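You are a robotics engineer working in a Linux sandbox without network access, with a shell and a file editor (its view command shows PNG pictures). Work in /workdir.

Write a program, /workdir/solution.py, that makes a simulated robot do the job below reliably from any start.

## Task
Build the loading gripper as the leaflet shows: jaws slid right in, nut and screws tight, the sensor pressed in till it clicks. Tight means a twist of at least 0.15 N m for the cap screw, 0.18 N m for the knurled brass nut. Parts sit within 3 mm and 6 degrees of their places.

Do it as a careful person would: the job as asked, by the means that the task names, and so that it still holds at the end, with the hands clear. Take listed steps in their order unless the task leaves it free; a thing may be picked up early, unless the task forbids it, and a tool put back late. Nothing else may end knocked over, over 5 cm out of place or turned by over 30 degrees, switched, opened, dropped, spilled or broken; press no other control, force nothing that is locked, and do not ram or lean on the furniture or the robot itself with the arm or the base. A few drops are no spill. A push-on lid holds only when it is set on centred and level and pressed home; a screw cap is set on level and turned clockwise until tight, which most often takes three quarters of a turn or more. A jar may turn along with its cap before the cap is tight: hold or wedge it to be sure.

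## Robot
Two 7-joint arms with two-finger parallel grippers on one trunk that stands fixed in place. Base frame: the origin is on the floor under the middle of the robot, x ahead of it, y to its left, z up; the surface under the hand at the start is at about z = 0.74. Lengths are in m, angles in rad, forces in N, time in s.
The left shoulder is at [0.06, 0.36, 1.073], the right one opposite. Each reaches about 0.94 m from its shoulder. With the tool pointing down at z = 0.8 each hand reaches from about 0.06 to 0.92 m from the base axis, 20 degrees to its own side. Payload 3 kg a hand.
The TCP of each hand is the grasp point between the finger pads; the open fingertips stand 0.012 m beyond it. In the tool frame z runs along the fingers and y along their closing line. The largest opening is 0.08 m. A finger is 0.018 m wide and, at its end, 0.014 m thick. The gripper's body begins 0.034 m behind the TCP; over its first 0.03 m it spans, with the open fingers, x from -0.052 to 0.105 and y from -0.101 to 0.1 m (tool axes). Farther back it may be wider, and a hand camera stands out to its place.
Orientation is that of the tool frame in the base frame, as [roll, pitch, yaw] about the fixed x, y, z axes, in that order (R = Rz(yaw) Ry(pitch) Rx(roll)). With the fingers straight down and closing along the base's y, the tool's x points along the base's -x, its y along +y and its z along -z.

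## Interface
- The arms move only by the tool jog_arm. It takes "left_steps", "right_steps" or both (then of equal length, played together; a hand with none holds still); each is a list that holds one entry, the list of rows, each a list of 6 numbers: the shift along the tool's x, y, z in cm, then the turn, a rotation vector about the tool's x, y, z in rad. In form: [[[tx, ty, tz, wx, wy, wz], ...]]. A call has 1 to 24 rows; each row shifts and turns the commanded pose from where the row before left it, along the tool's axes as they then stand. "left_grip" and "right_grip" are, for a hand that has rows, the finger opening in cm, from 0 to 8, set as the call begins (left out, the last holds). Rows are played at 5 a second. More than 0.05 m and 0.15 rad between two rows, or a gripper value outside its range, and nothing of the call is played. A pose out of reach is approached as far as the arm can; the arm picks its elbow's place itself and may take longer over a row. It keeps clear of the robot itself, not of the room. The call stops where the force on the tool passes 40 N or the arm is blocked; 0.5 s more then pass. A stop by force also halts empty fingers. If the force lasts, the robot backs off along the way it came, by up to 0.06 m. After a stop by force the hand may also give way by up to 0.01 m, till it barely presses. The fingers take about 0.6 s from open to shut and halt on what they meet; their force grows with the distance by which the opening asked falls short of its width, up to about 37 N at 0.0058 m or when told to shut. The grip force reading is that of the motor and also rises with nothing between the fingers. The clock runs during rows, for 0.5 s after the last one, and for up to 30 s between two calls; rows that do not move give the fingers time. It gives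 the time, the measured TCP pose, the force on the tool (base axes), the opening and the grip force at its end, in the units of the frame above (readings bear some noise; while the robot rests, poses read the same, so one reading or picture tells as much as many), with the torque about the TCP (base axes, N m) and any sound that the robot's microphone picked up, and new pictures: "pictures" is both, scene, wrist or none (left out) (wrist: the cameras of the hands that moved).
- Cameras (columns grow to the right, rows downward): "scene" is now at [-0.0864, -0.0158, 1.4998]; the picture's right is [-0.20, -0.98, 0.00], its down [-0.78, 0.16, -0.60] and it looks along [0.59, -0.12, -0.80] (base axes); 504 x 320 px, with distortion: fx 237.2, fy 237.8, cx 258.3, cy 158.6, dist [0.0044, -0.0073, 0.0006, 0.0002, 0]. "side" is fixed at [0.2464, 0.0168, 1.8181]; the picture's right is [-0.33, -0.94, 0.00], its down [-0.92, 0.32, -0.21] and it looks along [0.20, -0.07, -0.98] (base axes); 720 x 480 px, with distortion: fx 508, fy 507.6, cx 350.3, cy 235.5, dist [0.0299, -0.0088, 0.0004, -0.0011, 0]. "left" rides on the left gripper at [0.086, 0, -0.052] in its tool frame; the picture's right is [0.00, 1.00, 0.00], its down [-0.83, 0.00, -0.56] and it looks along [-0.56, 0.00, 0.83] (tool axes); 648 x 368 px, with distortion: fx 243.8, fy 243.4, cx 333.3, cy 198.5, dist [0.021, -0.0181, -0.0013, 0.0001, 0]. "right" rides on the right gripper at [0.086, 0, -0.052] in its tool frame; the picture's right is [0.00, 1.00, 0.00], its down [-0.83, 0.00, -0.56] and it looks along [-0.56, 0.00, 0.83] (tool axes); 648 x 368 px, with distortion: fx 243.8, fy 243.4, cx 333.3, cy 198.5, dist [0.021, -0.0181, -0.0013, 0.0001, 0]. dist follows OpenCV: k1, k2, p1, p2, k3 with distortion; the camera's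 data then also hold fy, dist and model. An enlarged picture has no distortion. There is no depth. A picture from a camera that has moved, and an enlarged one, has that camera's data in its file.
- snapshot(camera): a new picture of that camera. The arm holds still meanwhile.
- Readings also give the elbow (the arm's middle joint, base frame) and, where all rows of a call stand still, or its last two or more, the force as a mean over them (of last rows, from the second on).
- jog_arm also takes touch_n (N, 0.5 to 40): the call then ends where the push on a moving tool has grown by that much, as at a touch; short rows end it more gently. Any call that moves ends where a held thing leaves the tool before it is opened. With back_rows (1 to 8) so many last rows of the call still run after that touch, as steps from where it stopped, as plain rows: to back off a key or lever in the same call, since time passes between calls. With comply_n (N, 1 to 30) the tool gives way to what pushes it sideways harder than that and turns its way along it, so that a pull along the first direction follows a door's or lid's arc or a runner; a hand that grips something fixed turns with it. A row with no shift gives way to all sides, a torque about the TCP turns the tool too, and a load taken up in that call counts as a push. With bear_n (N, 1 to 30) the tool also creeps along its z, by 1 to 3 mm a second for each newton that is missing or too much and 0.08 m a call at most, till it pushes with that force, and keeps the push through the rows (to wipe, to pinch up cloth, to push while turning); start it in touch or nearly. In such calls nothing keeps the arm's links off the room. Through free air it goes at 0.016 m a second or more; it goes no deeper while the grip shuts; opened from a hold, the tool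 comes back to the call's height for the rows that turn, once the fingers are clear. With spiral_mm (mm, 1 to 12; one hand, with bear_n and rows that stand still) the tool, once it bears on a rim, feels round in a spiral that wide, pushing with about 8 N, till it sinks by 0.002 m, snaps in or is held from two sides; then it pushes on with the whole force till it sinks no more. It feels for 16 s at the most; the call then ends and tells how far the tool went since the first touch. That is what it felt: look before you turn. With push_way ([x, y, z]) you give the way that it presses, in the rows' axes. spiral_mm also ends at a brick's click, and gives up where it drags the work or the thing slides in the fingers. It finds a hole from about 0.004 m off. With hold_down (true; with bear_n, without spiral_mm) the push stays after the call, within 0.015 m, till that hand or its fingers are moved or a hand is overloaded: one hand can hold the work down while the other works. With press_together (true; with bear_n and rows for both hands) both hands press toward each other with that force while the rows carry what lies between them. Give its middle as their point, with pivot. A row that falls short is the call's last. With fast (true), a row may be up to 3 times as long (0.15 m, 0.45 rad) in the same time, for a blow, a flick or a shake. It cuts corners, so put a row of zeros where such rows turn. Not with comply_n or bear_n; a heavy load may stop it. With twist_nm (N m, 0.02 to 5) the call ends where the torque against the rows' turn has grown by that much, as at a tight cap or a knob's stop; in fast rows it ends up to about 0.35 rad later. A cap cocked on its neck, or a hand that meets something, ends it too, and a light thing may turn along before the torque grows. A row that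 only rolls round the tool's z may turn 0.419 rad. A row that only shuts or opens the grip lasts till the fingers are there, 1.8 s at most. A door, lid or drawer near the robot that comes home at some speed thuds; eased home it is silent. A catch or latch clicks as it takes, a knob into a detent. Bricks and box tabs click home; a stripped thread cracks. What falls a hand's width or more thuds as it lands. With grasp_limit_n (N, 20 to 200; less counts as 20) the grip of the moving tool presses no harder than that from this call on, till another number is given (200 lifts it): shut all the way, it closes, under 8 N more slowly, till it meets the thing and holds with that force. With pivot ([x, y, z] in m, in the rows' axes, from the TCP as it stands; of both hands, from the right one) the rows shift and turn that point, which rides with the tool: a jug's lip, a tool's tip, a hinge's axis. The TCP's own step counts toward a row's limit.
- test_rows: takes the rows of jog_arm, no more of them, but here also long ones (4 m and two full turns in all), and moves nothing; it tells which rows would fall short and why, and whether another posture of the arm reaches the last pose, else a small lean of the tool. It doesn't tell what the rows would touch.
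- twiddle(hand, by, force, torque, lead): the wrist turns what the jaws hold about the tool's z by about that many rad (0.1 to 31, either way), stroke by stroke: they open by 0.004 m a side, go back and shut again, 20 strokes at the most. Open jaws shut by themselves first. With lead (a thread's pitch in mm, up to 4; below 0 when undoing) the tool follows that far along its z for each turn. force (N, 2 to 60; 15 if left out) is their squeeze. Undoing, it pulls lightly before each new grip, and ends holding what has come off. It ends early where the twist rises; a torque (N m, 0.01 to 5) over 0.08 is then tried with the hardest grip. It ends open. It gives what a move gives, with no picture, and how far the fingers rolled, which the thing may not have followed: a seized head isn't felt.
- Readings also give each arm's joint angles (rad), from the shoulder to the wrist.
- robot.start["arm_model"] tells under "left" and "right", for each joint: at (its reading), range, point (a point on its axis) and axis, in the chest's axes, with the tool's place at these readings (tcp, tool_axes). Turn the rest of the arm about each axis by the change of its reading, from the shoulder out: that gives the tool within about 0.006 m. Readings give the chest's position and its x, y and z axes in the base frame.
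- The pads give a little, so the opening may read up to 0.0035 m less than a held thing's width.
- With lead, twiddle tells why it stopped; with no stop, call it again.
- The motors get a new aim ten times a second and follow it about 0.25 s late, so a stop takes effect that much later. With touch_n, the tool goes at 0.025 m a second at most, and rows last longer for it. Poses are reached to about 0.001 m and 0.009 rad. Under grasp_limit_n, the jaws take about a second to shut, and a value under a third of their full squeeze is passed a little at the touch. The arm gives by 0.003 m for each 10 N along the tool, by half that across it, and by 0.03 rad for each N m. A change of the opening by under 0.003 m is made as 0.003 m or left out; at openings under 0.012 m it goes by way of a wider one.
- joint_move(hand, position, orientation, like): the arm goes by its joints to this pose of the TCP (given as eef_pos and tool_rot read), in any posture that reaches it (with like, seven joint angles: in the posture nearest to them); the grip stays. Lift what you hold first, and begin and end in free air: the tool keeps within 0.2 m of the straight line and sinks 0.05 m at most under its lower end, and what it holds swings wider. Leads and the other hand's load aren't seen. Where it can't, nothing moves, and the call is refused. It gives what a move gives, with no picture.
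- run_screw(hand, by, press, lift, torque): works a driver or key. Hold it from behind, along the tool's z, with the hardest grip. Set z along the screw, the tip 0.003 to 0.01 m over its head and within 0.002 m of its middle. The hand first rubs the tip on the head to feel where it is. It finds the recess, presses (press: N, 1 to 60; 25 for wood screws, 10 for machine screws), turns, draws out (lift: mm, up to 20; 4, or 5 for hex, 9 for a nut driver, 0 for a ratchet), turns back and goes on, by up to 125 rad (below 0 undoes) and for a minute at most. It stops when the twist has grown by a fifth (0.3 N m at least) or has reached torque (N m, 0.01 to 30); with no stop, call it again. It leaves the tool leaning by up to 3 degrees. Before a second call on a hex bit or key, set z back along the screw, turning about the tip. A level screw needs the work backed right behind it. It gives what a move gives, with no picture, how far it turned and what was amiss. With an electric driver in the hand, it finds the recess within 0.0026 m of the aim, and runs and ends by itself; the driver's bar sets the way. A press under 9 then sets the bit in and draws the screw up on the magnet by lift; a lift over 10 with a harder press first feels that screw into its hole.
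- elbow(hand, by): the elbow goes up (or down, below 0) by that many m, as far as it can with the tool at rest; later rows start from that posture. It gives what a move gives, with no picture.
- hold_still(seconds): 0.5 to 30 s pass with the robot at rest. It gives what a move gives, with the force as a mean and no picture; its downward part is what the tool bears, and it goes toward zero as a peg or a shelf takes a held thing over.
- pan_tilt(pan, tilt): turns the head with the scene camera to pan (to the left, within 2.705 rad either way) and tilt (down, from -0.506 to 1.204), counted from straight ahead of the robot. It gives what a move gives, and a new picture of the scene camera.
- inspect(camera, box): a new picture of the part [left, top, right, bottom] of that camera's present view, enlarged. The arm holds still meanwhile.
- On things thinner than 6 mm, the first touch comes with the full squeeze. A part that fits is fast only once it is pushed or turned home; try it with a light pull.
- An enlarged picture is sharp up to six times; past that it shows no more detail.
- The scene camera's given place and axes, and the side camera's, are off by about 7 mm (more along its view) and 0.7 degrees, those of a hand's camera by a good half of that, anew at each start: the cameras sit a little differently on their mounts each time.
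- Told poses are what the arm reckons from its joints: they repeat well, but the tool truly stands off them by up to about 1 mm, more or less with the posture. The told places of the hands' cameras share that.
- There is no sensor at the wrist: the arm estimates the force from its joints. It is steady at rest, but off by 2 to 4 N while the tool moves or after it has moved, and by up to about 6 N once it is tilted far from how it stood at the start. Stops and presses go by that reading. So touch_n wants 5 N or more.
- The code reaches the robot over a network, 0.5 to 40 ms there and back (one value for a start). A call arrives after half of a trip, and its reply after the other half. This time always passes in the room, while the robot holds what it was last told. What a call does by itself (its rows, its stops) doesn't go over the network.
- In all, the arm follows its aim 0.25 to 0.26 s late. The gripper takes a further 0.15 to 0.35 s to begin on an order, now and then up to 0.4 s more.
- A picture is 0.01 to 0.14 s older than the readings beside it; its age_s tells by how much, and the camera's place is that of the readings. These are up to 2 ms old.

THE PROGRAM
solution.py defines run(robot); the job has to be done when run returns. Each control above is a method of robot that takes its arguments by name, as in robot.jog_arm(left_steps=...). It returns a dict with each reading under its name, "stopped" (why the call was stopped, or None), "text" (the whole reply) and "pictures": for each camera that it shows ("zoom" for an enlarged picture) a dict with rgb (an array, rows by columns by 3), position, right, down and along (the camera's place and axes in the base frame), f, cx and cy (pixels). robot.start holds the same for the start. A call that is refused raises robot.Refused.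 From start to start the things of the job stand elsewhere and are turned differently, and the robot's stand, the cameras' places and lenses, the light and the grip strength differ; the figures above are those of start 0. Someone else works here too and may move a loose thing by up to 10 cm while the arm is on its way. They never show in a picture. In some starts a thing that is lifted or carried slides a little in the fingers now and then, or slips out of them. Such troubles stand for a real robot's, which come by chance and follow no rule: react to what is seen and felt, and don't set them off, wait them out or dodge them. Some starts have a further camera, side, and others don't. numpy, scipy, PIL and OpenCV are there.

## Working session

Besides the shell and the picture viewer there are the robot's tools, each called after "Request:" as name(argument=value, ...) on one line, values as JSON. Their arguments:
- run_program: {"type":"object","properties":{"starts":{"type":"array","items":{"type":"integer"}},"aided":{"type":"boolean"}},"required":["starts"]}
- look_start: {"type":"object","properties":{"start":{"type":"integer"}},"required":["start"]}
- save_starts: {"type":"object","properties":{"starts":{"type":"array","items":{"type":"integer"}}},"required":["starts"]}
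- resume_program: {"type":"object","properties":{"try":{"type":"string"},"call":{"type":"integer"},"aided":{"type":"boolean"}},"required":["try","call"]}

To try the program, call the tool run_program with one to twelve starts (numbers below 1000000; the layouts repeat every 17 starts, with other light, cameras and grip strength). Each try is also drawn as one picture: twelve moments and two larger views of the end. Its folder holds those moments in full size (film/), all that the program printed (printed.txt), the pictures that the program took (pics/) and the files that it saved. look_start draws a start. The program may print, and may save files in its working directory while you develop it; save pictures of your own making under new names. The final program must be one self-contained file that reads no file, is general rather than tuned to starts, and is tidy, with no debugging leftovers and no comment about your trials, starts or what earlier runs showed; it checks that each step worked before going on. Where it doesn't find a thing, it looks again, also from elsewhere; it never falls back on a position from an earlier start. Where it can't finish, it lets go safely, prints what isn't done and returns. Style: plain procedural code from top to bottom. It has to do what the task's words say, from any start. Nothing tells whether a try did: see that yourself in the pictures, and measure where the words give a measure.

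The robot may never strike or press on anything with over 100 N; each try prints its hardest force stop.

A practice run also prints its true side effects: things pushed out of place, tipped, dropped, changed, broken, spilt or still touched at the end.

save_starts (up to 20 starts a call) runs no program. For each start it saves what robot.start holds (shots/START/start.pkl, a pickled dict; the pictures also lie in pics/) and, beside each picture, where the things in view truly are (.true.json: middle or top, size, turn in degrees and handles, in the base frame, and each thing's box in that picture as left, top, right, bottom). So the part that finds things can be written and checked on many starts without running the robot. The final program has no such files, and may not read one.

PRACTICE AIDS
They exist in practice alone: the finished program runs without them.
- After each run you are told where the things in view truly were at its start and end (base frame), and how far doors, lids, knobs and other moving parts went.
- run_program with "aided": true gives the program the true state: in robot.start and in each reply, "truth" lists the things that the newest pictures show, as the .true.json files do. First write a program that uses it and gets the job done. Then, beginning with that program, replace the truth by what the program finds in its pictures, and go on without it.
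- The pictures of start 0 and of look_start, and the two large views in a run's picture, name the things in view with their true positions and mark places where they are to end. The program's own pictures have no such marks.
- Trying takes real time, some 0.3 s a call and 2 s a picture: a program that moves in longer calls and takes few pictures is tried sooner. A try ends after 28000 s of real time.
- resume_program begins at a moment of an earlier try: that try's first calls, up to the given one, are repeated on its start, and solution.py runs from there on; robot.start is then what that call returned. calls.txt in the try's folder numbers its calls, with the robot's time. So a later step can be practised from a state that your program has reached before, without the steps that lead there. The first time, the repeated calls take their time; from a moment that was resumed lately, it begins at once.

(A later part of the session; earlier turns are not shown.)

```bash
cd /workdir; cat src/60_carry.py
```

```text
# ---------------------------------------------------------------- measuring from near by

def close_up(hand, thing, margin=8 * MM, pose=None):
    return zoom_on(hand, apply(thing['pose'] if pose is None else pose, SHAPES[thing['kind']]['corners']), margin)


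def follow(things, old, new):
    """Moves things along with something whose pose has changed."""
    for thing in things:
        thing['pose'] = squared(new @ inv(old) @ thing['pose'])


def resight_body(hand):
    """Measures the body afresh with this hand's camera; all that sits on it follows."""
    chuck, shape = things_of('chuck')[0], SHAPES['chuck']
    view = zoom_on(hand, apply(chuck['pose'], shape['corners'][shape['corners'][:, 2] > -1 * MM]), 0)
    seen, share = fit_pose(view, shape, chuck['pose'], [1 * MM, 1 * MM, 1 * MM, 1e-5, 1e-5, 0.005], screens(view, chuck), 2.5 * MM)
    note('  body', gap(chuck['pose'], seen) / MM, round(share, 2))
    if share > 0.35:
        follow(things_of('chuck', 'holder', 'plate') + things_of(*KINDS, at='fitted'), chuck['pose'], seen)
    return seen


def still_there(view, thing):
    shape, others = SHAPES[thing['kind']], screens(view, thing)
    if shown_share(view, shape, thing['pose'], others) < 0.85:
        return True
    starts = (thing['pose'], scan(view, shape, thing['pose'], 7 * MM, others=others)[1])
    return any(likeness(view, shape, settle(view, shape, start, others), others) > 0.25 for start in starts)


def review(hand):
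    """Looks whether the loose things near the hand are still where they were."""
    view = photograph(hand, WIDE)
    near = [thing for thing in state['things'] if thing['at'] == 'table' and np.linalg.norm((thing['pose'] - tool(hand))[:2, 3]) < 0.22]
    gone = [thing for thing in near if not still_there(view, thing) and not still_there(close_up(hand, thing, 15 * MM), thing)]
    for thing in gone:
        show(view, SHAPES[thing['kind']], thing['pose'])
        forget(thing)
    if gone:
        raise Trouble(f'the {gone[0]["kind"]} has been moved')


def sight_loose(hand, thing):
    """Measures a loose thing. Returns the move that leads from its old pose to the new."""
    view, shape = close_up(hand, thing), SHAPES[thing['kind']]
    others, propped = screens(view, thing), thing.get('propped')
    starts = [thing['pose'], scan(view, shape, thing['pose'], 6 * MM, others=others, coloured=False)[1]]
    poses = [settle(view, shape, settle(view, shape, start, others, 3 * MM, propped), others, 1 * MM, propped) for start in starts]
    score, seen = max(((edge_share(view, shape, pose, others), pose) for pose in poses), key=lambda pair: pair[0])
    if abs(seen[2, 2]) > 0.99:
        seen = unspun(thing['kind'], seen, thing['pose'])
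    note('  sight', thing['kind'], gap(thing['pose'], seen) / MM, round(score, 2))
    show(view, shape, seen, others)
    if score < 0.35:
        forget(thing)
        review(hand)
        raise Trouble(f'the {thing["kind"]} is not where it was')
    change, thing['pose'] = seen @ inv(thing['pose']), seen
    if score > 0.6:
        thing.pop('score', None)
    return change


def spun_starts(thing, pose):
    """The poses from which to fit a thing: the star may have spun about its round hub."""
    return [pose @ turn(Z * angle * DEG) for angle in (range(-24, 25, 3) if thing['kind'] == 'star' else [0])]


def fit_held(view, thing, pose):
    """The score and pose of a thing that may have slid and turned between the pads; the least change is the likeliest."""
    shape, others, pads = SHAPES[thing['kind']], screens(view, thing), view['tool'] @ shift(z=7 * MM)

    def rated(start):
        seen = fit_pose(view, shape, start, [2 * MM, 0.3 * MM, 2 * MM, 0.01, 0.06, 0.01], others, 1 * MM, pads)[0]
        slide = gap(pads, seen @ inv(pose) @ pads)
        return edge_share(view, shape, seen, others) - 8 * np.linalg.norm(slide[:3]) - 0.3 * np.linalg.norm(slide[3:]), seen
    best = max(map(rated, spun_starts(thing, pose)), key=lambda pair: pair[0])
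    for angles, reach in (([0], 4 * MM), (range(-30, 31, 3), 9 * MM)):
        if best[0] < 0.8 or len(angles) == 1:
            tried = [scan(view, shape, pads @ turn(Y * angle * DEG) @ inv(pads) @ pose, reach, pads[:3, [0, 2]].T, others, False) for angle in angles]
            best = max([best] + [rated(start) for start in best_of(tried, 4)], key=lambda pair: pair[0])
    return best


def sight_held(hand):
    """Measures how the held thing sits in the fingers."""
    thing, hold = state['held'][hand]
    shape = SHAPES[thing['kind']]
    view = close_up(hand, thing, 7 * MM, tool(hand) @ hold)
    score, seen = fit_held(view, thing, view['tool'] @ hold)
    seen = unspun(thing['kind'], seen, view['tool'] @ hold)
    note('  held', gap(view['tool'] @ shift(z=7 * MM), seen @ inv(hold) @ shift(z=7 * MM)) / MM, round(score, 2), reading(hand, 'width') / MM)
    show(view, shape, seen, screens(view, thing))
    swung = thing['kind'] == 'key' and np.all(seen_edges(view, shape, seen)[0][:, 2] > 15 * MM)  # its tip is behind its handle
    if score < 0.35 or swung:
        thing['puts'] = np.inf
        raise Trouble(f'it is not clear how the {thing["kind"]} sits in the fingers')
    state['held'][hand] = (thing, inv(view['tool']) @ seen)


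def riders(thing):
    """The jaw, finger and screw that slide in a slot together with this one of them."""
    body = pose_of('chuck')[:3, 3]
    return [other for other in things_of('jaw', 'finger', 'screw', at='fitted')
            if unit((other['pose'][:3, 3] - body)[:2]) @ unit((thing['pose'][:3, 3] - body)[:2]) > 0]


def sight_slider(hand, thing):
    """Measures a jaw, or the finger on it, wherever along its slot it stands; its riders follow. Returns its pose."""
    group, shape, old = riders(thing), SHAPES[thing['kind']], thing['pose']
    for slides in ([0], range(-12, 25, 3)):
        view = zoom_on(hand, np.vstack([apply(old @ shift(x * MM), shape['corners']) for x in slides]), 5 * MM)
        tried = []
        for x in slides:
            start = old @ shift(x * MM)
            others = screens(view, *group) + [(other, start @ inv(old) @ at) for other, at in solids_of(group) if at is not old]
            seen = fit_pose(view, shape, start, [1 * MM, 1 * MM, 0.3 * MM, 0.002, 0.002, 0.02], others, 2 * MM)[0]
            tried.append((edge_share(view, shape, seen, others), seen))
        score, seen = max(tried, key=lambda pair: pair[0])
        note('  slider', thing['kind'], gap(old, seen) / MM, round(score, 2))
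        show(view, shape, seen, others)
        if score > 0.7 and np.linalg.norm(gap(old, seen)[:3]) < 2 * MM:
            break
    if score < 0.4:
        raise Trouble(f'the {thing["kind"]} is not to be seen in its place')
    follow(group, old, levelled(seen, old))
    return seen


def sight_base(hand, base):
    """Measures the thing that is to take the held one. Returns its pose."""
    if base['at'] in ('fixed', 'fitted'):
        seen = resight_body(hand)
        if base['kind'] != 'holder':
            return seen if base['kind'] == 'chuck' else sight_slider(hand, base)
    view = close_up(hand, base, 5 * MM)
    shape, others, loose = SHAPES[base['kind']], screens(view, base), base['at'] == 'table'
    if shown_share(view, shape, base['pose'], others) < 0.15:
        return base['pose']
    starts = [base['pose'], scan(view, shape, base['pose'], 5 * MM, others=others, coloured=False)[1]]
    poses = [fit_pose(view, shape, start, [1 * MM, 1 * MM, (1 if loose else 0.3) * MM, 0.002, 0.002, 0.02], others, 2 * MM)[0]
             for start in starts]
    score, seen = max(((edge_share(view, shape, pose, others) - 0.05 * i, pose) for i, pose in enumerate(poses)), key=lambda pair: pair[0])
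    note('  base', base['kind'], gap(base['pose'], seen) / MM, round(score, 2))
    show(view, shape, seen, others)
    if score < 0.3:
        if loose:
            forget(base)
        raise Trouble(f'the {base["kind"]} is not where it was')
    base['pose'] = levelled(seen, base['pose'])
    return seen


def sight_fitted(hand, thing):
    """Measures a thing on the body. Returns its pose and how well that agrees with the picture."""
    resight_body(hand)
    view, shape = close_up(hand, thing, 10 * MM), SHAPES[thing['kind']]
    others, outward = screens(view, thing), unit(np.cross(Z, thing['pose'][:3, 1]))
    starts = [scan(view, shape, thing['pose'], 9 * MM, (outward, Z), others, False)[1]] + spun_starts(thing, thing['pose'])
    poses = [unspun(thing['kind'], fit_pose(view, shape, start, [2 * MM] * 3 + [0.01, 0.01, 0.1], others, 2.5 * MM)[0], start)
             for start in starts]
    score, seen = max(((edge_share(view, shape, pose, others) - 0.08 * (i == 0), pose) for i, pose in enumerate(poses)),
                      key=lambda pair: pair[0])
    note('  fitted', thing['kind'], gap(thing['pose'], seen) / MM, round(score, 2))
    show(view, shape, seen, others)
    return seen, score


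def look_at(thing):
    """Brings a camera to look at a thing on the body from outside. Returns the hand."""
    point = middle_of(thing)
    out = point - pose_of('chuck')[:3, 3]
    yaws = np.arctan2(out[1], out[0]) + np.pi + np.arange(-30, 31, 15) * DEG if np.linalg.norm(out[:2]) > 0.02 else np.arange(12) * 30 * DEG
    height = max(point[2] + 0.08, pose_of('chuck')[2, 3] + 0.115)
    hand = go_over(easiest([shift(*point[:2], height) @ turn(Z * yaw) @ DOWN for yaw in yaws], 0.06), 0)[0]
    if reading(hand, 'width') < 0.055:
        grip(hand, 0.06)
    return hand


def sits(thing, seen, score):
    """Whether the thing was seen in its place; the star's turn about the post is seen to apart."""
    off = gap(thing['pose'], seen)
    turned = np.linalg.norm(off[3:5] if thing['kind'] == 'star' else off[3:])
    return score > 0.35 and np.linalg.norm(off[:2]) < 2.2 * MM and abs(off[2]) < 2.5 * MM and turned < 5 * DEG


def confirm(hand, thing):
    """Checks that a thing that has been fitted sits in its place; if not, it counts as loose again."""
    seen, score = sight_fitted(hand, thing)
    if not sits(thing, seen, score):
        seen, score = sight_fitted(look_at(thing), thing)
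    if sits(thing, seen, score) or (thing['kind'] == 'jaw' and score > 0.35 and abs(gap(thing['pose'], seen)[2]) < 2.5 * MM):
        thing['pose'] = levelled(seen, thing['pose'])
        return
    thing.update(pose=seen, at='table')
    if score < 0.5:
        forget(thing)
    raise Trouble(f'the {thing["kind"]} does not sit in its place')


# ---------------------------------------------------------------- taking and leaving things

def arrive(hand, target, speed=0.1, **options):
    """A straight move in free air."""
    for _ in range(3):
        reply = move(hand, target, speed, **options)
        if reply['stopped']:
            raise Trouble(f'the {hand} hand met something: {reply["stopped"]}')
        miss = gap(tool(hand), target)
        note('  arrive', miss / MM)
        if np.linalg.norm(miss[:3]) < 1.1 * MM + speed / 100 and np.linalg.norm(miss[3:]) < 0.011:
            return
        state['aim'][hand] = tool(hand)
        options.pop('opening', None)
    if np.linalg.norm(miss[:3]) > 2.5 * MM:
        raise Trouble(f'the {hand} hand cannot get there')


def creep(hand, target, speed, force=8.0):
    """A slow straight move that ends at a touch. Returns how far the hand stayed short of the target.

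    The force reading drifts as the arm moves, so a touch counts only if the hand is held up a second time."""
    for _ in range(2):
        reply = move(hand, target, speed, touch_n=force)
        short = np.linalg.norm(gap(tool(hand), target)[:3])
        note('  creep', gap(tool(hand), target) / MM, reading(hand, 'force'), (reply['stopped'] or '')[:60])
        if not reply['stopped'] or short < 2 * MM:
            break
        speed = min(speed, 0.006)
    return short


def grip(hand, opening, squeeze=200):
    jog(hand, [STILL], opening, grasp_limit_n=squeeze)
    return float(reading(hand, 'width'))


def take(leg):
    thing, hand, pose = leg['thing'], leg['hand'], leg['from']
    thing.setdefault('tried', []).append((hand, leg['grip']))
    travel(hand, hover_over(pose @ leg['grip']), leg['from joints'])
    if reading(hand, 'width') < 0.055:
        grip(hand, 0.06)
    review(hand)
    pose = sight_loose(hand, thing) @ pose
    tip = apply(pose @ leg['grip'], [(x, 0, 12 * MM) for x in (-9 * MM, 9 * MM)])[:, 2].min()
    over = apply(pose, SHAPES[thing['kind']]['corners'])[:, 2].max() + 8 * MM - tip
    arrive(hand, raised(pose @ leg['grip'], over), 0.15, opening=leg['width'] + 2 * PLAY)
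    pose = sight_loose(hand, thing) @ pose
    grasp = pose @ leg['grip']
    arrive(hand, raised(grasp, over - 4 * MM), 0.03)
    if creep(hand, raised(grasp, 3 * MM), 0.025) > 2 * MM or creep(hand, grasp, 0.005) > 2 * MM:
        raise Trouble(f'the fingers came down on something by the {thing["kind"]}')
    aside = gap(tool(hand), grasp)[:3] * [1, 0, 1]
    width = grip(hand, 0, 20 if thing['kind'] == 'buffer' else 200)
    note('  grip', width / MM, reading(hand, 'grip_force'), reading(hand, 'force'))
    if width < 2.5 * MM:
        forget(thing)
    if not (2.5 * MM if 'rough' in leg else leg['width'] - 4 * MM) <= width < leg['width'] + 1.5 * MM:
        raise Trouble(f'the fingers missed the {thing["kind"]}')
    state['held'][hand] = (thing, shift(*aside) @ inv(leg['grip']))
    thing.update(at='hand', propped=False, puts=np.inf if 'rough' in leg else 0)
    lifted = raised(grasp, 0.02)
    jog(hand, rows_to(state['aim'][hand], lifted, 0.035) + rows_to(lifted, hover_over(grasp), 0.1))


def let_go(hand, pose, at):
    """Opens the fingers on a thing that then rests at this pose, and draws the hand up."""
    thing = state['held'].pop(hand)[0]
    thing.update(pose=pose, at=at)
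    grip(hand, reading(hand, 'width') + 2 * PLAY + 1 * MM)
    move(hand, raised(tool(hand), 0.02), 0.05)
    move(hand, hover_over(tool(hand)), 0.15, opening=0.06)


def has_slid(leg):
    slide = gap(np.eye(4), shift(z=-7 * MM) @ state['held'][leg['hand']][1] @ leg['grip'] @ shift(z=7 * MM))
    return np.linalg.norm(slide[:3]) > 2 * MM or np.linalg.norm(slide[3:]) > 4 * DEG


def check_hold(leg):
    sight_held(leg['hand'])
    if has_slid(leg):
        raise Trouble(f'the {state["held"][leg["hand"]][0]["kind"]} has slid in the fingers')


def bring(leg):
    """Carries the held thing over its place and measures both. Returns the thing's pose for letting go, and at rest."""
    hand, place = leg['hand'], leg['site']
    local, lift = inv(place['on']['pose']) @ leg['to'], leg['to'][2, 3] - place['poses'][0][2, 3]
    travel(hand, raised(leg['to'] @ leg['grip'], max(place['entry'] - lift, 0) + place['above']), leg['to joints'])
    base = sight_base(hand, place['on'])
    check_hold(leg)
    return base @ local, raised(base @ local, -lift)


def downward(hand):
    return (-tool(hand)[2, :3]).tolist()


def enter(leg, mouth, depth):
    """Takes the held thing that far into or over what takes it, feeling for the way if it lands on the rim.

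    mouth is the tool's pose when the two just meet. Returns the sideways shift that the tool was led by."""
    hand = leg['hand']
    arrive(hand, raised(mouth, 2.5 * MM), 0.04)
    if creep(hand, raised(mouth, -depth), 0.005, 8) > depth - 2.5 * MM:
        jog(hand, [STILL] * 3, bear_n=9, spiral_mm=3.5, push_way=downward(hand))
        note('  spiral', (tool(hand) - mouth)[:3, 3] / MM, state['now']['text'].splitlines()[-1])
        if mouth[2, 3] - tool(hand)[2, 3] < 2.5 * MM:
            raise Trouble('it does not go in')
        check_hold(leg)
    aside = (tool(hand) - mouth)[:2, 3]
    return shift(*aside * (np.linalg.norm(aside) > 0.7 * MM))


def lower(leg):
    """Sets the held thing down or puts it over or into what takes it."""
    hand, (pose, rest) = leg['hand'], bring(leg)
    back = inv(state['held'][hand][1])
    mouth, end = raised(rest, leg['site']['entry']) @ back, pose @ back
    way = mouth[2, 3] - end[2, 3]
    if way > 4 * MM:
        end = enter(leg, mouth, min(way, 6 * MM)) @ end
    else:
        arrive(hand, raised(end, 4 * MM), 0.04)
    if way > 12 * MM and creep(hand, raised(end, 3 * MM), 0.02, 12) > 3 * MM:
        raise Trouble('it does not go down')
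    if tool(hand)[2, 3] > end[2, 3] + 0.5 * MM and creep(hand, end, 0.005, 8) > 2.5 * MM:
        raise Trouble('it does not go home')
    let_go(hand, rest, leg['site']['at'])


def put_down(hand):
    """Lays the held thing on an open part of the table by touch, as near to its usual face as can be, and each time turned anew."""
    thing, hold = state['held'][hand]
    shape, (_, (leaning,), (height,)) = SHAPES[thing['kind']], laying_down(thing['kind'], inv(hold)[None])
    state['spin'] += 137 * DEG
    centred = shift(*-apply(leaning @ hold, shape['middle'])[:2]) @ leaning
    way = None
    for aside in (0.15 + 0.08 * np.sin(state['spin']), 0.3, 0):
        spot = shift(*open_spot(hand, (0.47, aside * SIDE[hand]), shape['radius']), state['table'] + height)
        poses = [spot @ turn(Z * state['spin']) @ spin @ centred for spin in SPINS]
        for choice in (poses[:8], poses):
            way = way or easiest(choice, float(reading(hand, 'width')), hands=[hand], lifts=(0, 2, 5, 10, 20))
    pose = go_over(way, np.linalg.norm(apply(hold, shape['corners']), axis=1).max() + 0.02)[1]
    note('put down', thing['kind'], pose[:3, 3], pose[:3, 2], (pose @ hold)[2, :3])
    creep(hand, pose, 0.012, 6)
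    let_go(hand, tool(hand) @ hold, 'table')
    forget(thing)


def lift_clear(hand):
    """Draws a hand straight up from whatever it was doing; it lets go of what is held fast."""
    state['aim'][hand] = start = tool(hand)
    thing, hold = state['held'].get(hand, (None, np.eye(4)))
    if min(start[2, 3], (start @ hold)[2, 3] + 0.03) > state['table'] + 0.165:
        return
    if thing and creep(hand, raised(start, 0.025), 0.015, 12) > 5 * MM and tool(hand)[2, 3] < start[2, 3] + 0.01:
        move(hand, start, 0.02)
        let_go(hand, start @ hold, 'table')
        return
    if not thing and reading(hand, 'grip_force') > 10 and reading(hand, 'width') > 2.5 * MM:
        grip(hand, reading(hand, 'width') + 2 * PLAY)
    move(hand, hover_over(tool(hand)), 0.08)


def persist(tries, step, *arguments):
    """Does a step; after a trouble it lifts the hands, looks for what is lost and has another go."""
    for attempt in range(tries):
        try:
            for hand in HANDS if attempt else ():
                lift_clear(hand)
            look_again()
            return step(*arguments)
        except (Trouble, LookupError, ValueError) as trouble:  # the last two: a thing or a fit that a step counts on is missing
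            print(f'Trouble: {trouble}.')
            note('TROUBLE', trouble, '' if isinstance(trouble, Trouble) else 'BUG ' + __import__('traceback').format_exc())
    raise Trouble(f'{tries} goes have failed')


def pick_up(kind, goals):
    """Takes a thing of this kind, or one that is in its way. Returns the leg if the thing sits in the hand as planned."""
    look_again(needed=None if unfitted(kind) else kind)
    if not unfitted(kind):
        raise Trouble(f'a {kind} is nowhere to be seen')
    leg = choose_leg(kind, goals) or clearing_leg(kind)
    take(leg)
    if 'rough' not in leg:
        sight_held(leg['hand'])
        return None if has_slid(leg) else leg


def go_on_with(hand, kind, goals):
    """The next leg for the thing in this hand; if there is none, or too many have failed, the thing is put down."""
    thing = state['held'][hand][0]
    if thing['puts'] < 5:
        sight_held(hand)
        leg = onward_leg(hand, goals if thing['puts'] < 3 and thing['kind'] == kind else [])
        if leg:
            return leg
    put_down(hand)


def carry(kind, places, put):
    """Takes a thing of this kind to one of its places, by way of others if it has to be taken anew, and fits it by put."""
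    for _ in range(9):
        goals = places()
        leg = go_on_with(*state['held'], kind, goals) if state['held'] else pick_up(kind, goals)
        if not leg:
            continue
        thing = state['held'][leg['hand']][0]
        thing['puts'] += 1
        if any(leg['site'] is goal for goal in goals):
            put(leg)
            if thing['at'] == 'fitted':
                confirm(leg['hand'], thing)
            elif thing['at'] == 'stand':
                sight_loose(leg['hand'], thing)
            thing.update(puts=0, tried=[])
            return
        lower(leg)
    raise Trouble(f'the {kind} does not get to its place')
```

```bash
cd /workdir; cat src/40_arm.py src/50_look.py
```

```text
# ---------------------------------------------------------------- the arms

HANDS = ('left', 'right')
SIDE = {'left': 1, 'right': -1}
DOWN = np.diag([-1.0, 1.0, -1.0, 1.0])
STILL = [0.0] * 6
state = {}


class Trouble(Exception):
    """A step went wrong in a way that another go may mend."""


class Refusal(Trouble):
    """The robot did not take an order, and nothing has moved."""


class Slip(Trouble):
    """A held thing has left the fingers."""


def call(name, **arguments):
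    """Every order to the robot goes through here, so that a thing that leaves the fingers is noticed at once."""
    try:
        reply = getattr(state['robot'], name)(**arguments)
    except state['robot'].Refused as refusal:
        raise Refusal(f'the robot refused {name}: {refusal}')
    if 'left_eef_pos' in reply:
        state['now'] = reply
    state['sounds'] += ''.join(line for line in reply['text'].splitlines() if line.startswith('heard'))
    state['at rest'] = name in ('inspect', 'hold_still')
    for hand in [hand for hand in state['held'] if reading(hand, 'width') < 2.5 * MM]:
        thing, hold = state['held'].pop(hand)
        thing['pose'] = tool(hand) @ hold
        forget(thing)
        raise Slip(f'the {thing["kind"]} slipped out of the {hand} hand')
    return reply


def reading(hand, name):
    return np.array(state['now'][f'{hand}_{name}'])


def tool(hand):
    pose = shift(*reading(hand, 'eef_pos'))
    pose[:3, :3] = Rotation.from_euler('xyz', reading(hand, 'tool_rot')).as_matrix()
    return pose


def chain(hand, joints):
    """Tool poses, joint axes and joint places for rows of joint angles."""
    model = state['start']['arm_model'][hand]
    frame = np.tile(np.array(state['start']['chest axes']).T, (len(joints), 1, 1))
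    origin = np.tile(state['start']['chest position'], (len(joints), 1))
    axes, places = [], []
    for axis, point, angle in zip(unit(np.array(model['axis'])), np.array(model['point']), (joints - model['at']).T):
        axes.append(frame @ axis)
        places.append(frame @ point + origin)
        skew = np.cross(np.eye(3), axis)
        frame = frame @ (np.eye(3) + np.sin(angle)[:, None, None] * skew + (1 - np.cos(angle))[:, None, None] * (skew @ skew))
        origin = places[-1] - frame @ point
    poses = np.tile(np.eye(4), (len(joints), 1, 1))
    poses[:, :3, :3] = frame @ np.array(model['tool_axes']).T
    poses[:, :3, 3] = frame @ model['tcp'] + origin
    return poses, np.stack(axes, 1), np.stack(places, 1)


def joint_range(hand):
    low, high = np.array(state['start']['arm_model'][hand]['range']).T
    low[3] = 0.62  # short of the stretched elbow
    return low, high


def postures(hand, poses, seeds=None, rounds=36):
    """Elbow-up joint angles for the poses, and how far each stays from the joints' ends (below 0: out of reach)."""
    low, high = joint_range(hand)
    if seeds is None:
        shoulder = chain(hand, np.zeros((1, 7)))[2][0, 0]
        wrist = poses[:, :3, 3] - 0.2 * poses[:, :3, 2] - shoulder
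        bearing = np.arctan2(wrist[:, 1], wrist[:, 0])
        upright = Rotation.from_rotvec(unit(np.cross(poses[:, :3, 2], -Z))
                                       * np.arccos(np.clip(-poses[:, 2, 2], -1, 1))[:, None]).apply(poses[:, :3, 1])
        roll = SIDE[hand] * (np.arctan2(-upright[:, 0], upright[:, 1]) - bearing)
        seeds = np.tile([0, 0.3, 0, 1.9, 0, 0.95, 0], (len(poses), 1))
        seeds[:, 0] = -SIDE[hand] * bearing
        seeds[:, 6] = wrap(roll - (low[6] + high[6]) / 2) + (low[6] + high[6]) / 2
    joints = np.clip(seeds, low, high)
    for i in range(rounds):
        now, axes, places = chain(hand, joints)
        spin = Rotation.from_matrix(poses[:, :3, :3] @ now[:, :3, :3].transpose(0, 2, 1)).as_rotvec()
        miss = np.c_[poses[:, :3, 3] - now[:, :3, 3], 0.3 * spin]
        slopes = np.concatenate([np.cross(axes, now[:, None, :3, 3] - places), 0.3 * axes], 2)
        inverse = slopes @ np.linalg.inv(slopes.transpose(0, 2, 1) @ slopes + 1e-4 * np.eye(6))
        wish = np.maximum(low + 0.5 - joints, 0) - np.maximum(joints - high + 0.5, 0) - joints * [0, 0, 0.2, 0, 0.04, 0, 0]
        wish = wish[..., None] * (i < rounds - 7)
        step = (inverse @ (miss[..., None] - slopes.transpose(0, 2, 1) @ wish) + wish)[..., 0]
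        joints = np.clip(joints + step / np.maximum(1, np.abs(step).max(1, keepdims=True) / 0.35), low, high)
    margin = np.minimum(joints - low, high - joints).min(1)
    return joints, np.where(np.linalg.norm(miss, axis=1) < 1 * MM, margin, -1.0)


def jog(hand, rows, opening=None, **options):
    """Plays rows of (shift in m, turn in rad) until one is stopped, and keeps track of the commanded pose."""
    if opening is not None:
        options[f'{hand}_grip'] = float(np.clip(opening * 100, 0, 8))
    pivot = shift(*options.get('pivot', ()))
    for row in rows:
        state['aim'][hand] = state['aim'][hand] @ pivot @ nudge(row) @ inv(pivot)
    rows = (np.array(rows, float) * [100, 100, 100, 1, 1, 1]).tolist()
    for i in range(0, len(rows), 24):
        reply = call('jog_arm', **{f'{hand}_steps': [rows[i:i + 24]]}, **options)
        cut = reply['stopped'] or 'out of reach' in reply['text']
        if cut or 'bear_n' in options:
            state['aim'][hand] = tool(hand)
        if cut:
            break
    return reply


def rows_to(start, target, speed):
    """Rows along a straight line at about this speed (m/s)."""
    six = gap(start, target)
    n = max(1, int(np.ceil(max(np.linalg.norm(six[:3]) / min(speed / 5, 0.048), np.linalg.norm(six[3:]) / 0.14))))
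    return [np.r_[turn(-six[3:] * i / n)[:3, :3] @ six[:3], six[3:]] / n for i in range(n)]


def move(hand, target, speed=0.15, **options):
    return jog(hand, rows_to(state['aim'][hand], target, speed), **options)


def rolls(angle, step, axis=Z):
    """Rows that turn the tool about an axis of its own."""
    n = max(1, int(np.ceil(abs(angle) / (step if axis is Z else min(step, 0.14)))))
    return [np.r_[0, 0, 0, axis * angle / n]] * n


def joint_move(hand, pose, joints, splits=2):
    """Goes to the pose by the joints; a way that the robot finds too wide is taken in halves."""
    angles = Rotation.from_matrix(pose[:3, :3]).as_euler('xyz')
    try:
        reply = call('joint_move', hand=hand, position=pose[:3, 3].tolist(), orientation=angles.tolist(), like=joints.tolist())
    except Refusal:
        note('REFUSED', reading(hand, 'joint angles'), joints, tool(hand)[:3, 3], pose[:3, 3])
        if not splits:
            raise
        halfway = (reading(hand, 'joint angles') + joints) / 2
        joint_move(hand, chain(hand, halfway[None])[0][0], halfway, splits - 1)
        return joint_move(hand, pose, joints, splits - 1)
    if np.linalg.norm(gap(tool(hand), pose)[:3]) > 10 * MM:
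        raise Trouble(f'a move fell short: {reply["stopped"]}')
    state['aim'][hand] = pose


# ---------------------------------------------------------------- the hand cameras

def hand_camera(hand, pose=None):
    """The unenlarged view from this tool pose, without a picture."""
    picture = state['start']['pictures'][hand]
    return {'camera': (tool(hand) if pose is None else pose) @ state['mount'][hand], 'f': picture['f'],
            'centre': np.array([picture['cx'], picture['cy']]), 'size': np.array(picture['rgb'].shape[1::-1])}


def photograph(hand, box):
    if not state['at rest']:
        call('hold_still', seconds=0.5)  # pictures are older than the readings, so the arm has to have settled
    picture = call('inspect', camera=hand, box=[int(round(edge)) for edge in box])['pictures']['zoom']
    view = make_view(picture)
    view.update(hand=hand, tool=tool(hand), opening=float(reading(hand, 'width')), camera=tool(hand) @ state['mount'][hand])
    return view


def zoom_on(hand, points, margin):
    """An enlarged picture that holds these points with a margin (m) round them."""
    whole = hand_camera(hand)
    pixels = project(whole, points)
    pad = margin * whole['f'] / np.linalg.norm(np.mean(points, 0) - whole['camera'][:3, 3])
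    low = np.clip(pixels.min(0) - pad, 0, whole['size'])
    high = np.clip(pixels.max(0) + pad, 0, whole['size'])
    half = whole['size'] / 2 * np.clip(((high - low) / whole['size']).max(), 1 / 6, 1)
    middle = np.clip((low + high) / 2, half, whole['size'] - half)
    return photograph(hand, np.r_[middle - half, middle + half])


def begin(robot):
    state.update(robot=robot, start=robot.start, now=robot.start, table=0.74, things=[], lost=[], doubted=[],
                 mount={}, aim={}, held={}, wood={}, sounds='', spin=0.0)
    for hand in HANDS:
        state['aim'][hand] = tool(hand)
        state['mount'][hand] = inv(tool(hand)) @ make_view(robot.start['pictures'][hand])['camera']


# ---------------------------------------------------------------- looking round

WIDE = (130, 35, 535, 265)
SURVEY = [('left', 0.66, 0.25, 12), ('left', 0.47, 0.25, 22), ('right', 0.47, -0.25, 22), ('right', 0.66, -0.25, 12),
          ('right', 0.6, 0.0, 18)]
SECOND_SURVEY = [('left', 0.42, 0.05, 24), ('left', 0.7, 0.1, 25), ('left', 0.56, 0.42, 22), ('right', 0.72, -0.1, 25),
                 ('right', 0.56, -0.42, 22), ('right', 0.38, -0.15, 20)]
# The bigger and plainer kinds are sought first.
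SEARCH_ORDER = (['rack', 'stand with key', 'finger'], ['buffer', 'sensor', 'ring', 'nut', 'star', 'stand'], ['jaw', 'key'], ['screw'])
# Turn and lean (degrees) of the hand, and how far it stands before and over the body.
BODY_VIEWS = [(-75, 0, 0, 0.14), (20, 30, 0.04, 0.2), (30, 0, 0, 0.12), (115, 0, 0, 0.14), (160, -18, 0.05, 0.15),
              (75, 10, 0.01, 0.15), (-25, 15, 0.02, 0.15), (0, 5, 0.01, 0.17)]


def things_of(*kinds, at=None):
    return [thing for thing in state['things'] if thing['kind'] in kinds and at in (None, thing['at'])]


def unfitted(kind):
    return [thing for thing in things_of(kind) if thing['at'] != 'fitted']


def pose_of(kind):
    return things_of(kind)[0]['pose']


def forget(thing):
    """Notes a thing as lost, with all that stands in it."""
    gone = [thing] + [other for other in state['things'] if other['at'] == thing['kind']]
    state['things'] = [other for other in state['things'] if not any(other is one for one in gone)]
    state['lost'] += [{'kind': one['kind'], 'near': middle_of(one), 'looks': 0} for one in gone]
    if 'score' in thing:
        state['doubted'].append(middle_of(thing))


def missing():
    return [kind for kind in KINDS if any(lost['kind'] == kind for lost in state['lost'])]


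def screens(view, *without):
    """All that may hide something in this picture, but for the given things."""
    if 'fingers' not in view:
        view['fingers'] = hand_solid(view)
    return [view['fingers']] + [(SHAPES[thing['kind']], where(thing, view)) for thing in state['things']
                                if not any(thing is one for one in without)]


def where(thing, view):
    """The thing's pose; if the picture's hand holds it, as it was when the picture was taken."""
    held = state['held'].get(view['hand'])
    return view['tool'] @ held[1] if held and held[0] is thing else thing['pose']


def overview(stations):
    views = []
    for hand, x, y, pitch in stations:
        try:
            poses = np.array([shift(x - back, y, state['table'] + 0.37) @ turn(Y * (pitch * DEG - 2.4 * back)) @ DOWN
                              for back in np.arange(0, 0.17, 0.04)])
            travel(hand, poses[np.argmax(postures(hand, poses)[1] > 0.05)])
            views.append(photograph(hand, WIDE))
        except Slip:
            raise
        except Trouble as trouble:
            print(f'One view is left out: {trouble}.')
            state['aim'] = {hand: tool(hand) for hand in HANDS}
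    return views


def fit_body(view, chuck):
    """The body's pose and the share of its edges that were found, in a picture whose camera is only roughly known."""
    shape, others, (right, down, along) = SHAPES['chuck'], screens(view, chuck), view['camera'][:3, :3].T
    starts = [scan(view, shape, shift(*along * depth * MM) @ chuck['pose'], 17 * MM, (right, down), others, False) for depth in range(-12, 13, 4)]
    poses = [fit_pose(view, shape, start, [4 * MM] * 3 + [0.015] * 3, others, 4 * MM)[0] for start in best_of(starts, 3)]
    return max((fit_pose(view, shape, pose, [3 * MM] * 3 + [0.01] * 3, others, 2 * MM) for pose in poses), key=lambda fit: fit[1])


def calibrate(hand, chuck):
    """Looks at the body from several sides and finds from that how the camera sits on the hand."""
    corners, views = SHAPES['chuck']['corners'], []
    facing = np.arctan2(chuck['pose'][1, 3] - 0.36 * SIDE[hand], chuck['pose'][0, 3])
    for yaw, tilt, back, up in BODY_VIEWS:
        pose = shift(*chuck['pose'][:3, 3]) @ turn(Z * facing) @ shift(-back, 0, up) @ turn(-Z * SIDE[hand] * yaw * DEG) \
            @ turn(Y * tilt * DEG) @ DOWN
        if len(views) < 5 and postures(hand, pose[None])[1][0] > 0.05:
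            travel(hand, pose)
            view = zoom_on(hand, apply(chuck['pose'], corners[corners[:, 2] > -1 * MM]), 2 * MM)
            seen, share = fit_body(view, chuck)
            note('  body view', gap(chuck['pose'], seen) / MM, round(share, 2))
            if share > 0.58:
                views.append((view, inv(view['camera']) @ seen @ shift(z=15 * MM)))
    if len(views) < 3:
        raise Trouble(f'the {hand} hand sees too little of the body')
    mount, body = state['mount'][hand], placed(chuck['pose'], [*chuck['pose'][:2, 3], state['table'] + CHUCK_FLOOR])

    def misses(x):
        return np.concatenate([gap(body @ nudge(x[:6]) @ shift(z=15 * MM), view['tool'] @ mount @ nudge(x[6:]) @ seen)
                               / ([0.2 * MM] * 3 + [0.002] * 3) for view, seen in views]
                              + [x / [20 * MM, 20 * MM, 0.7 * MM, 0.004, 0.004, 0.05, 4 * MM, 4 * MM, 4 * MM, 0.01, 0.01, 0.01]])
    x = least_squares(misses, np.zeros(12), loss='soft_l1', x_scale=1e-3).x
    x = least_squares(misses, x, loss='cauchy', f_scale=2, x_scale=1e-3).x
    note('calibrate', hand, x / MM, misses(x)[:-12].reshape(-1, 6).std(0), len(views))
    if np.sum(np.abs(misses(x)[:-12]).reshape(-1, 6).max(1) < 5) < 3 or abs(x[2]) > 4 * MM:
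        raise Trouble(f'the {hand} hand\'s pictures of the body do not agree')
    state['mount'][hand], chuck['pose'] = mount @ nudge(x[6:]), body @ nudge(x[:6])
    return [view for view, _ in views]


def adopt(finds):
    """Takes the best of these finds for things, as long as one of their kind is lost."""
    for find in finds:  # a closer look has not borne out earlier finds at these places
        find['score'] -= 0.1 * sum(np.linalg.norm(middle_of(find) - place) < 0.04 for place in state['doubted'])
    for find in sorted(finds, key=lambda find: -find['score']):
        near = np.linalg.norm((middle_of(find) - pose_of('chuck')[:3, 3])[:2]) < 0.62
        apart = all(overlap(find, thing) < 0.15 or find['at'] == thing['kind'] for thing in state['things'] if thing['at'] != 'hand')
        if near and apart and find['score'] > 0.45 and find['kind'] in missing():
            note('found', find['kind'], middle_of(find), round(heading(find['pose']) / DEG), round(find['score'], 2))
            state['lost'].pop([lost['kind'] for lost in state['lost']].index(find['kind']))
            state['things'].append(find)
            if find['kind'] == 'stand with key':
                find['kind'], state['key at first'] = 'stand', raised(find['pose'], KEY_SEAT * MM)
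                state['things'].append({'kind': 'key', 'pose': state['key at first'], 'at': 'stand'})


def glimpses(view, kinds, any_face):
    """What this picture seems to show of the lost things of these kinds, the likeliest first."""
    kinds, known = [kind for kind in kinds if kind in missing()], screens(view)
    finds = search(view, kinds, known, any_face) + [find for kind in kinds for find in search_holes(view, kind, known)]
    return sorted((find for find in finds if find['kind'] in kinds and find['score'] > 0.45), key=lambda find: -find['score'])


def take_stock(views, any_face=False):
    for kinds in SEARCH_ORDER:
        adopt([find for view in views for find in glimpses(view, kinds, any_face)])


def stations_round(point):
    """Places from which to see what lies round this point."""
    x, y = np.clip(point[:2], (0.36, -0.55), (0.78, 0.55))
    near, far = HANDS if y > 0 else HANDS[::-1]
    return [(near, x, y, 20), (far if abs(y) < 0.2 else near, x - 0.05, y - 0.12 * SIDE[near], 20), (near, x - 0.08, y + 0.1 * SIDE[near], 10)]


def floors_round(heights, point, reach):
    """The heights of the broadest level faces round this point."""
    (i, j), cells = np.int32((point[:2] - RELIEF_CORNER) / MM), int(reach / MM)
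    heights = heights[max(i - cells, 0):i + cells, max(j - cells, 0):j + cells].ravel() * MM / 10
    steps = np.int32(np.rint(heights / (3 * MM)))
    areas = np.bincount(steps)
    return [state['table'] + np.median(heights[steps == step]) for step in np.argsort(-areas)[:3] if areas[step] > 700] or [state['table']]


def look_closer(hand, kind, point):
    """Makes out in an enlarged picture how a thing of this kind rests at that point: in its hole, flat, or propped up."""
    shape, reliefs = SHAPES[kind], relief()
    view = zoom_on(hand, point[None], 1.8 * shape['radius'])
    pixel, others = project(view, point), screens(view)
    finds = search_holes(view, kind, others)
    for faces, propped in ((FACES[kind], False), (any_faces(kind), True)):
        for floor in floors_round(reliefs[0], point, shape['radius'] + 0.04):
            if not (propped and any(find['score'] > 0.8 for find in finds)):
                score, pose = match(view, kind, pixel, faces, others, floor, propped)
                afloat = headroom(reliefs[1:2], apply(pose, np.vstack([shape['cloud'], shape['corners']])))[0] > 5 * MM
                score = score * novelty(view, shape, pose, others) - 0.1 * propped - 0.2 * afloat
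                finds.append({'kind': kind, 'pose': pose, 'score': score, 'at': 'table', 'propped': propped})
    find = max(finds, key=lambda find: find['score'])
    note('closer', kind, middle_of(find), [(f['at'], f.get('propped'), round(float(f['pose'][2, 3]), 3), round(float(f['score']), 2)) for f in finds])
    show(view, shape, find['pose'], others)
    return find


def look_for_lost(view):
    """Takes a closer look at all that may be a lost thing in this picture, also on and against other things."""
    keep(f'look{state["calls"]}', [view])
    for kinds in SEARCH_ORDER:
        for find in glimpses(view, kinds, any_face=True):
            if find['kind'] in missing():
                adopt([look_closer(view['hand'], find['kind'], middle_of(find)) if find['kind'] in HOLDS else find])
    for lost in [lost for lost in state['lost'] if lost['kind'] in HOLDS and lost['near'] is not None]:
        for pixel in patches(view, lost['kind'], lost['near'], screens(view)):
            if lost['kind'] in missing():
                adopt([look_closer(view['hand'], lost['kind'], sight(view, pixel, state['table'] + 0.025))])


def look_again(needed=None):
    """Looks for what is newly lost, round where it last was and then everywhere. A kind that is needed is sought a few times more."""
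    for lost in list(state['lost']):
        if lost['looks'] < (4 if lost['kind'] == needed else 1):
            lost['looks'] += 1
            for station in ([] if lost['near'] is None else stations_round(lost['near'])) + SECOND_SURVEY + SURVEY:
                for view in overview([station]) if lost['kind'] in missing() else ():
                    look_for_lost(view)


def survey():
    """Finds the body, calibrates the cameras on it, and finds everything else."""
    views, finds = [], []
    for stations in (SURVEY, SECOND_SURVEY):
        if not finds:
            views += overview(stations)
            finds = [find for view in views for find in search(view, ['chuck'], [], least=0.3)]
    if not finds:
        raise Trouble('the body is nowhere to be seen')
    chuck = dict(max(finds, key=lambda find: find['score']), at='fixed')
    leaflet = {'kind': 'leaflet', 'pose': find_leaflet(views, chuck['pose']), 'at': 'fixed'}
    state['things'] = [chuck, leaflet]
    close = calibrate('right', chuck) + calibrate('left', chuck)
    for view in views + close:
        view['camera'] = view['tool'] @ state['mount'][view['hand']]
    holder = find_holder(views[-1:] + close, chuck['pose'])
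    state['things'] += [{'kind': kind, 'pose': holder, 'at': 'fixed'} for kind in ('holder', 'plate')]
    state['lost'] = [{'kind': kind, 'near': None, 'looks': 0} for kind in KINDS if kind != 'chuck' for _ in range(KINDS[kind][0])]
    keep('survey', (views, close))
    take_stock(views)
    take_stock(views, any_face=True)
    look_again()
```

```bash
cd /workdir; for s in 34 36 37 38 39 40 41 42 43 44; do echo == $s; grep -A3 -n "  press" runs/049_start$s/log.txt | cut -c1-330 | head -8; done
```

```text
== 34
504:[1274 c813]   press [509.8  18.6 836.6] -90 lean 0.1 F [0.4 0.5 1.3] T [-0.03  0.05 -0.01] w 0.009 0.3 ['heard: snap', 'stops so far: 1, the hardest at 40 N', 'stopped in row 19 (right hand): the force on the tool passed its limit at 40 N (the readings are from after the stop); the commanded pose is now the measured one']
505-[1277 c817]   body [-0.091  0.47   0.054 -0.     0.    -2.488] 0.92
506-[1277 c818]   fitted sensor [ 0.317  0.128  0.096  1.124 -1.514 -0.   ] 0.87
507-[1277 c818] CHECKPOINT the sensor
== 36
557:[1341 c887]   press [459.9  68.5 837.1] -91 lean 0.2 F [-0.5  0.6  2.5] T [-0.01 -0.25 -0.02] w 0.0 24.9 ['heard: snap', "stopped in row 23 (right hand): the force on the tool changed by as much as was asked; the commanded pose now lies on the row's line, as far along as the tool got"]
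558-[1344 c891]   body [-0.269 -0.062 -0.077 -0.     0.     1.917] 0.96
559-[1344 c892]   fitted sensor [-0.117  0.384 -0.083  0.11  -2.275 -0.   ] 0.92
560-[1344 c892] CHECKPOINT the sensor
== 37
597:[1462 c962]   press [559.6 167.1 836.4] 120 lean 0.1 F [ 0.  -1.1 -0.6] T [ 0.23 -0.11 -0.03] w 0.0 32.9 ['heard: snap', "stopped in row 20 (left hand): the force on the tool changed by as much as was asked; the commanded pose now lies on the row's line, as far along as the tool got"]
598-[1465 c966]   body [-0.305 -0.329  0.212 -0.     0.     1.651] 0.94
599-[1465 c967]   fitted sensor [ 0.21  -0.289  0.279  0.519  5.005 -0.   ] 0.91
600-[1465 c967] CHECKPOINT the sensor
== 38
567:[1475 c909]   press [509.   17.8 836.4] -90 lean 0.0 F [ 2.9 -3.4  2.7] T [ 0.43  0.31 -0.06] w 0.0 21.2 ['heard: snap', "stopped in row 20 (right hand): the force on the tool changed by as much as was asked; the commanded pose now lies on the row's line, as far along as the tool got"]
568-[1478 c913]   body [ 0.841 -0.08  -0.295 -0.     0.    -0.818] 0.87
569-[1478 c914]   fitted sensor [ 0.622  0.5   -0.048 -0.097 -0.393 -0.   ] 0.88
570-[1478 c914] CHECKPOINT the sensor
== 39
545:[1370 c876]   press [458.6  67.9 836.3] 105 lean 0.2 F [-1.1 -0.4  1.2] T [ 0.07  0.14 -0.04] w 0.0 25.8 ['heard: snap', "stopped in row 22 (left hand): the force on the tool changed by as much as was asked; the commanded pose now lies on the row's line, as far along as the tool got"]
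546-[1374 c880]   body [ 0.124 -0.107  0.178 -0.    -0.     1.015] 0.95
547-[1374 c881]   fitted sensor [ 0.374 -0.265  0.425 -2.402  2.061  0.   ] 0.87
548-[1374 c881] CHECKPOINT the sensor
== 40
597:[1614 c967]   press [509.8 118.1 836.3] 105 lean 0.1 F [ 0.9 -0.6 -1. ] T [0.1  0.08 0.08] w 0.0 31.1 ['heard: snap', "stopped in row 19 (left hand): the force on the tool changed by as much as was asked; the commanded pose now lies on the row's line, as far along as the tool got"]
598-[1617 c971]   body [ 0.237 -0.147  0.204 -0.     0.     1.887] 0.94
599-[1617 c972]   fitted sensor [-0.231  0.101  0.265  0.443  3.053 -0.   ] 0.91
600-[1617 c972] CHECKPOINT the sensor
== 41
600:[1457 c967]   press [609.6 118.6 836.3] 105 lean 0.1 F [-0.8  0.6 -0.6] T [-0.11 -0.06  0.17] w 0.0 23.1 ['heard: snap', "stopped in row 21 (left hand): the force on the tool changed by as much as was asked; the commanded pose now lies on the row's line, as far along as the tool got"]
601-[1460 c971]   body [-0.216  0.168 -0.138 -0.     0.     0.487] 0.89
602-[1460 c972]   fitted sensor [ 0.099 -0.092  0.142  0.036  1.948 -0.   ] 0.92
603-[1460 c972] CHECKPOINT the sensor
== 42
640:[1650 c1054]   press [659.7 167.5 836.7] 120 lean 0.1 F [3.7 1.2 0.4] T [-0.14  0.29  0.11] w 0.0 19.8 ['heard: snap', "stopped in row 22 (left hand): the force on the tool changed by as much as was asked; the commanded pose now lies on the row's line, as far along as the tool got"]
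641-[1652 c1058]   body [-0.378  0.023 -0.166 -0.    -0.    -3.806] 0.95
642-[1652 c1059]   fitted sensor [ 0.181  0.243  0.166 -1.633  2.883 -0.   ] 0.93
643-[1652 c1059] CHECKPOINT the sensor
== 43
531:[1357 c851]   press [559.6  17.8 836.6] 105 lean 0.1 F [ 0.6 -1.4  0. ] T [ 0.07 -0.07 -0.08] w 0.0 29.3 ['heard: snap', "stopped in row 24 (left hand): the force on the tool changed by as much as was asked; the commanded pose now lies on the row's line, as far along as the tool got"]
532-[1360 c855]   body [-0.19   0.098  0.126 -0.    -0.    -0.461] 0.95
533-[1360 c856]   fitted sensor [ 0.115  0.004 -0.034  0.584  3.496  0.   ] 0.88
534-[1360 c856] CHECKPOINT the sensor
== 44
533:[1346 c871]   press [458.7  67.5 836.6] 105 lean 0.0 F [ 1.3 -1.1 -0.8] T [0.19 0.11 0.01] w 0.0 24.4 ['heard: snap', "stopped in row 20 (left hand): the force on the tool changed by as much as was asked; the commanded pose now lies on the row's line, as far along as the tool got"]
534-[1349 c875]   body [-0.03   0.408  0.012 -0.     0.     0.487] 0.96
535-[1349 c876]   fitted sensor [ 0.103 -0.548  0.164  1.478  4.275  0.   ] 0.93
536-[1349 c876] CHECKPOINT the sensor
```

```bash
cd /workdir; cat dev/debug.py; cat dev/t26.py; grep -n "  held" runs/049_start*/log.txt | awk '{print $(NF-1)}' | sort -n | head -30 | tr '\n' ' '
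```

```text
import pickle, time
np.set_printoptions(precision=3, suppress=True, linewidth=200)
LOG = open('log.txt', 'w')
def note(*a):
    print(f"[{state['now'].get('clock', 0):.0f} c{state.get('calls', 0)}]", *a, file=LOG, flush=True)
def keep(name, data):
    slim = lambda vs: [{k: v for k, v in w.items() if k in ('rgb', 'camera', 'f', 'centre', 'hand', 'tool', 'opening', 'noise')} for w in vs]
    if name == 'survey': data = [slim(vs) for vs in data]
    if name.startswith('look'): data = slim(data)
    name = name.replace(' ', '_')
    pickle.dump((data, {k: v for k, v in state.items() if k not in ('robot', 'now')}, list(TRUTH.values())), open(name + '.pkl', 'wb'))
TRUTH = {}
plain_call = call
def call(name, **a):
    try: r = plain_call(name, **a)
    except Trouble as e:
        if 'refused' not in str(e): state['calls'] = state.get('calls', 0) + 1; say('DROP ' + name, HANDS[min((0, 1), key=lambda h: reading(HANDS[h], 'width'))], state['now'])
        raise
    state['calls'] = state.get('calls', 0) + 1
    if r.get('stopped') and 'as much as was asked' not in r['stopped']: note('STOP', name, r['stopped'])
    if 'heard' in r['text']: note('HEARD', [l for l in r['text'].splitlines() if 'heard' in l])
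    for t in r.get('truth', []): TRUTH[(t['name'], tuple(t['centre']))] = t
    return r
def show(view, shape, pose, others=()):
    im = (255 * (view['rgb'][..., ::-1] / 255) ** 0.8).astype(np.uint8).copy()
    p, t = seen_edges(view, shape, pose, others)
    if len(p):
        px, n, o, s = find_edges(view, pose, p, t, 3); m, w = choose_edges(o, s, 1.0)
        for (u, v), mm, ww in zip(px, m, w):
            cv2.circle(im, (int(u * 16), int(v * 16)), 14, (0, 255, 0) if abs(mm) < 1.5 and ww > .1 else (255, 0, 255), -1, cv2.LINE_AA, 4)
    cv2.imwrite(f"s{state['calls']:04d}.jpg", im)
    pickle.dump(({k: v for k, v in view.items() if k in ('rgb', 'camera', 'f', 'centre', 'hand', 'tool', 'opening')}, [k for k in SHAPES if SHAPES[k] is shape][0], pose,
                 [(t['kind'], t['pose'], t['at']) for t in state['things']], {h: (t['kind'], p) for h, (t, p) in state['held'].items()}), open(f"s{state['calls']:04d}.pkl", 'wb'))
def checkpoint(name):
    note('CHECKPOINT', name); keep(name, None)
def resume(robot, f):
    d, st, tr = pickle.load(open(f, 'rb')); state.update(st, robot=robot, now=robot.start); state['at rest'] = False; state.setdefault('sounds', ''); state.setdefault('spin', 0.0); state.setdefault('doubted', []); [l.setdefault('looks', 1) for l in state['lost']]; [t.update(pose=squared(t['pose'])) for t in state['things']]; state.setdefault('aim', {h: tool(h) for h in HANDS})

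def say(tag,h,r):
    note(tag,(tool(h)[:3,3]/MM).round(1),round(heading(tool(h))/DEG),'lean',round(np.arccos(min(1,-tool(h)[2,2]))/DEG,1),'F',reading(h,'force'),'T',reading(h,'torque'),'w',reading(h,'width'),reading(h,'grip_force'),
         [l for l in r['text'].splitlines() if not l.startswith(('left_','right_','chest','head','clock','left j','right j'))])
exec(open('/workdir/dev/env.py').read())
ims=[]
for a in sys.argv[1:]:
    d,c=a.split(':'); v,kind,pose,others,at=shot(f'/workdir/runs/{d}/s{int(c):04d}.pkl')
    screens=lambda *a:others
    t=time.time(); s,p=fit_held(v,{'kind':kind},pose); print(a,kind,round(s,2),gap(pose,p)/MM,time.time()-t)
    ims+=[overlay(v,[(SHAPES[kind],q)],1,others) for q in (pose,p)]
save(ims,2)
0.35 0.39 0.49 0.49 0.49 0.53 0.6 0.69 0.72 0.72 0.72 0.72 0.73 0.73 0.73 0.74 0.74 0.74 0.75 0.75 0.75 0.75 0.75 0.75 0.76 0.76 0.76 0.76 0.76 0.76 
```

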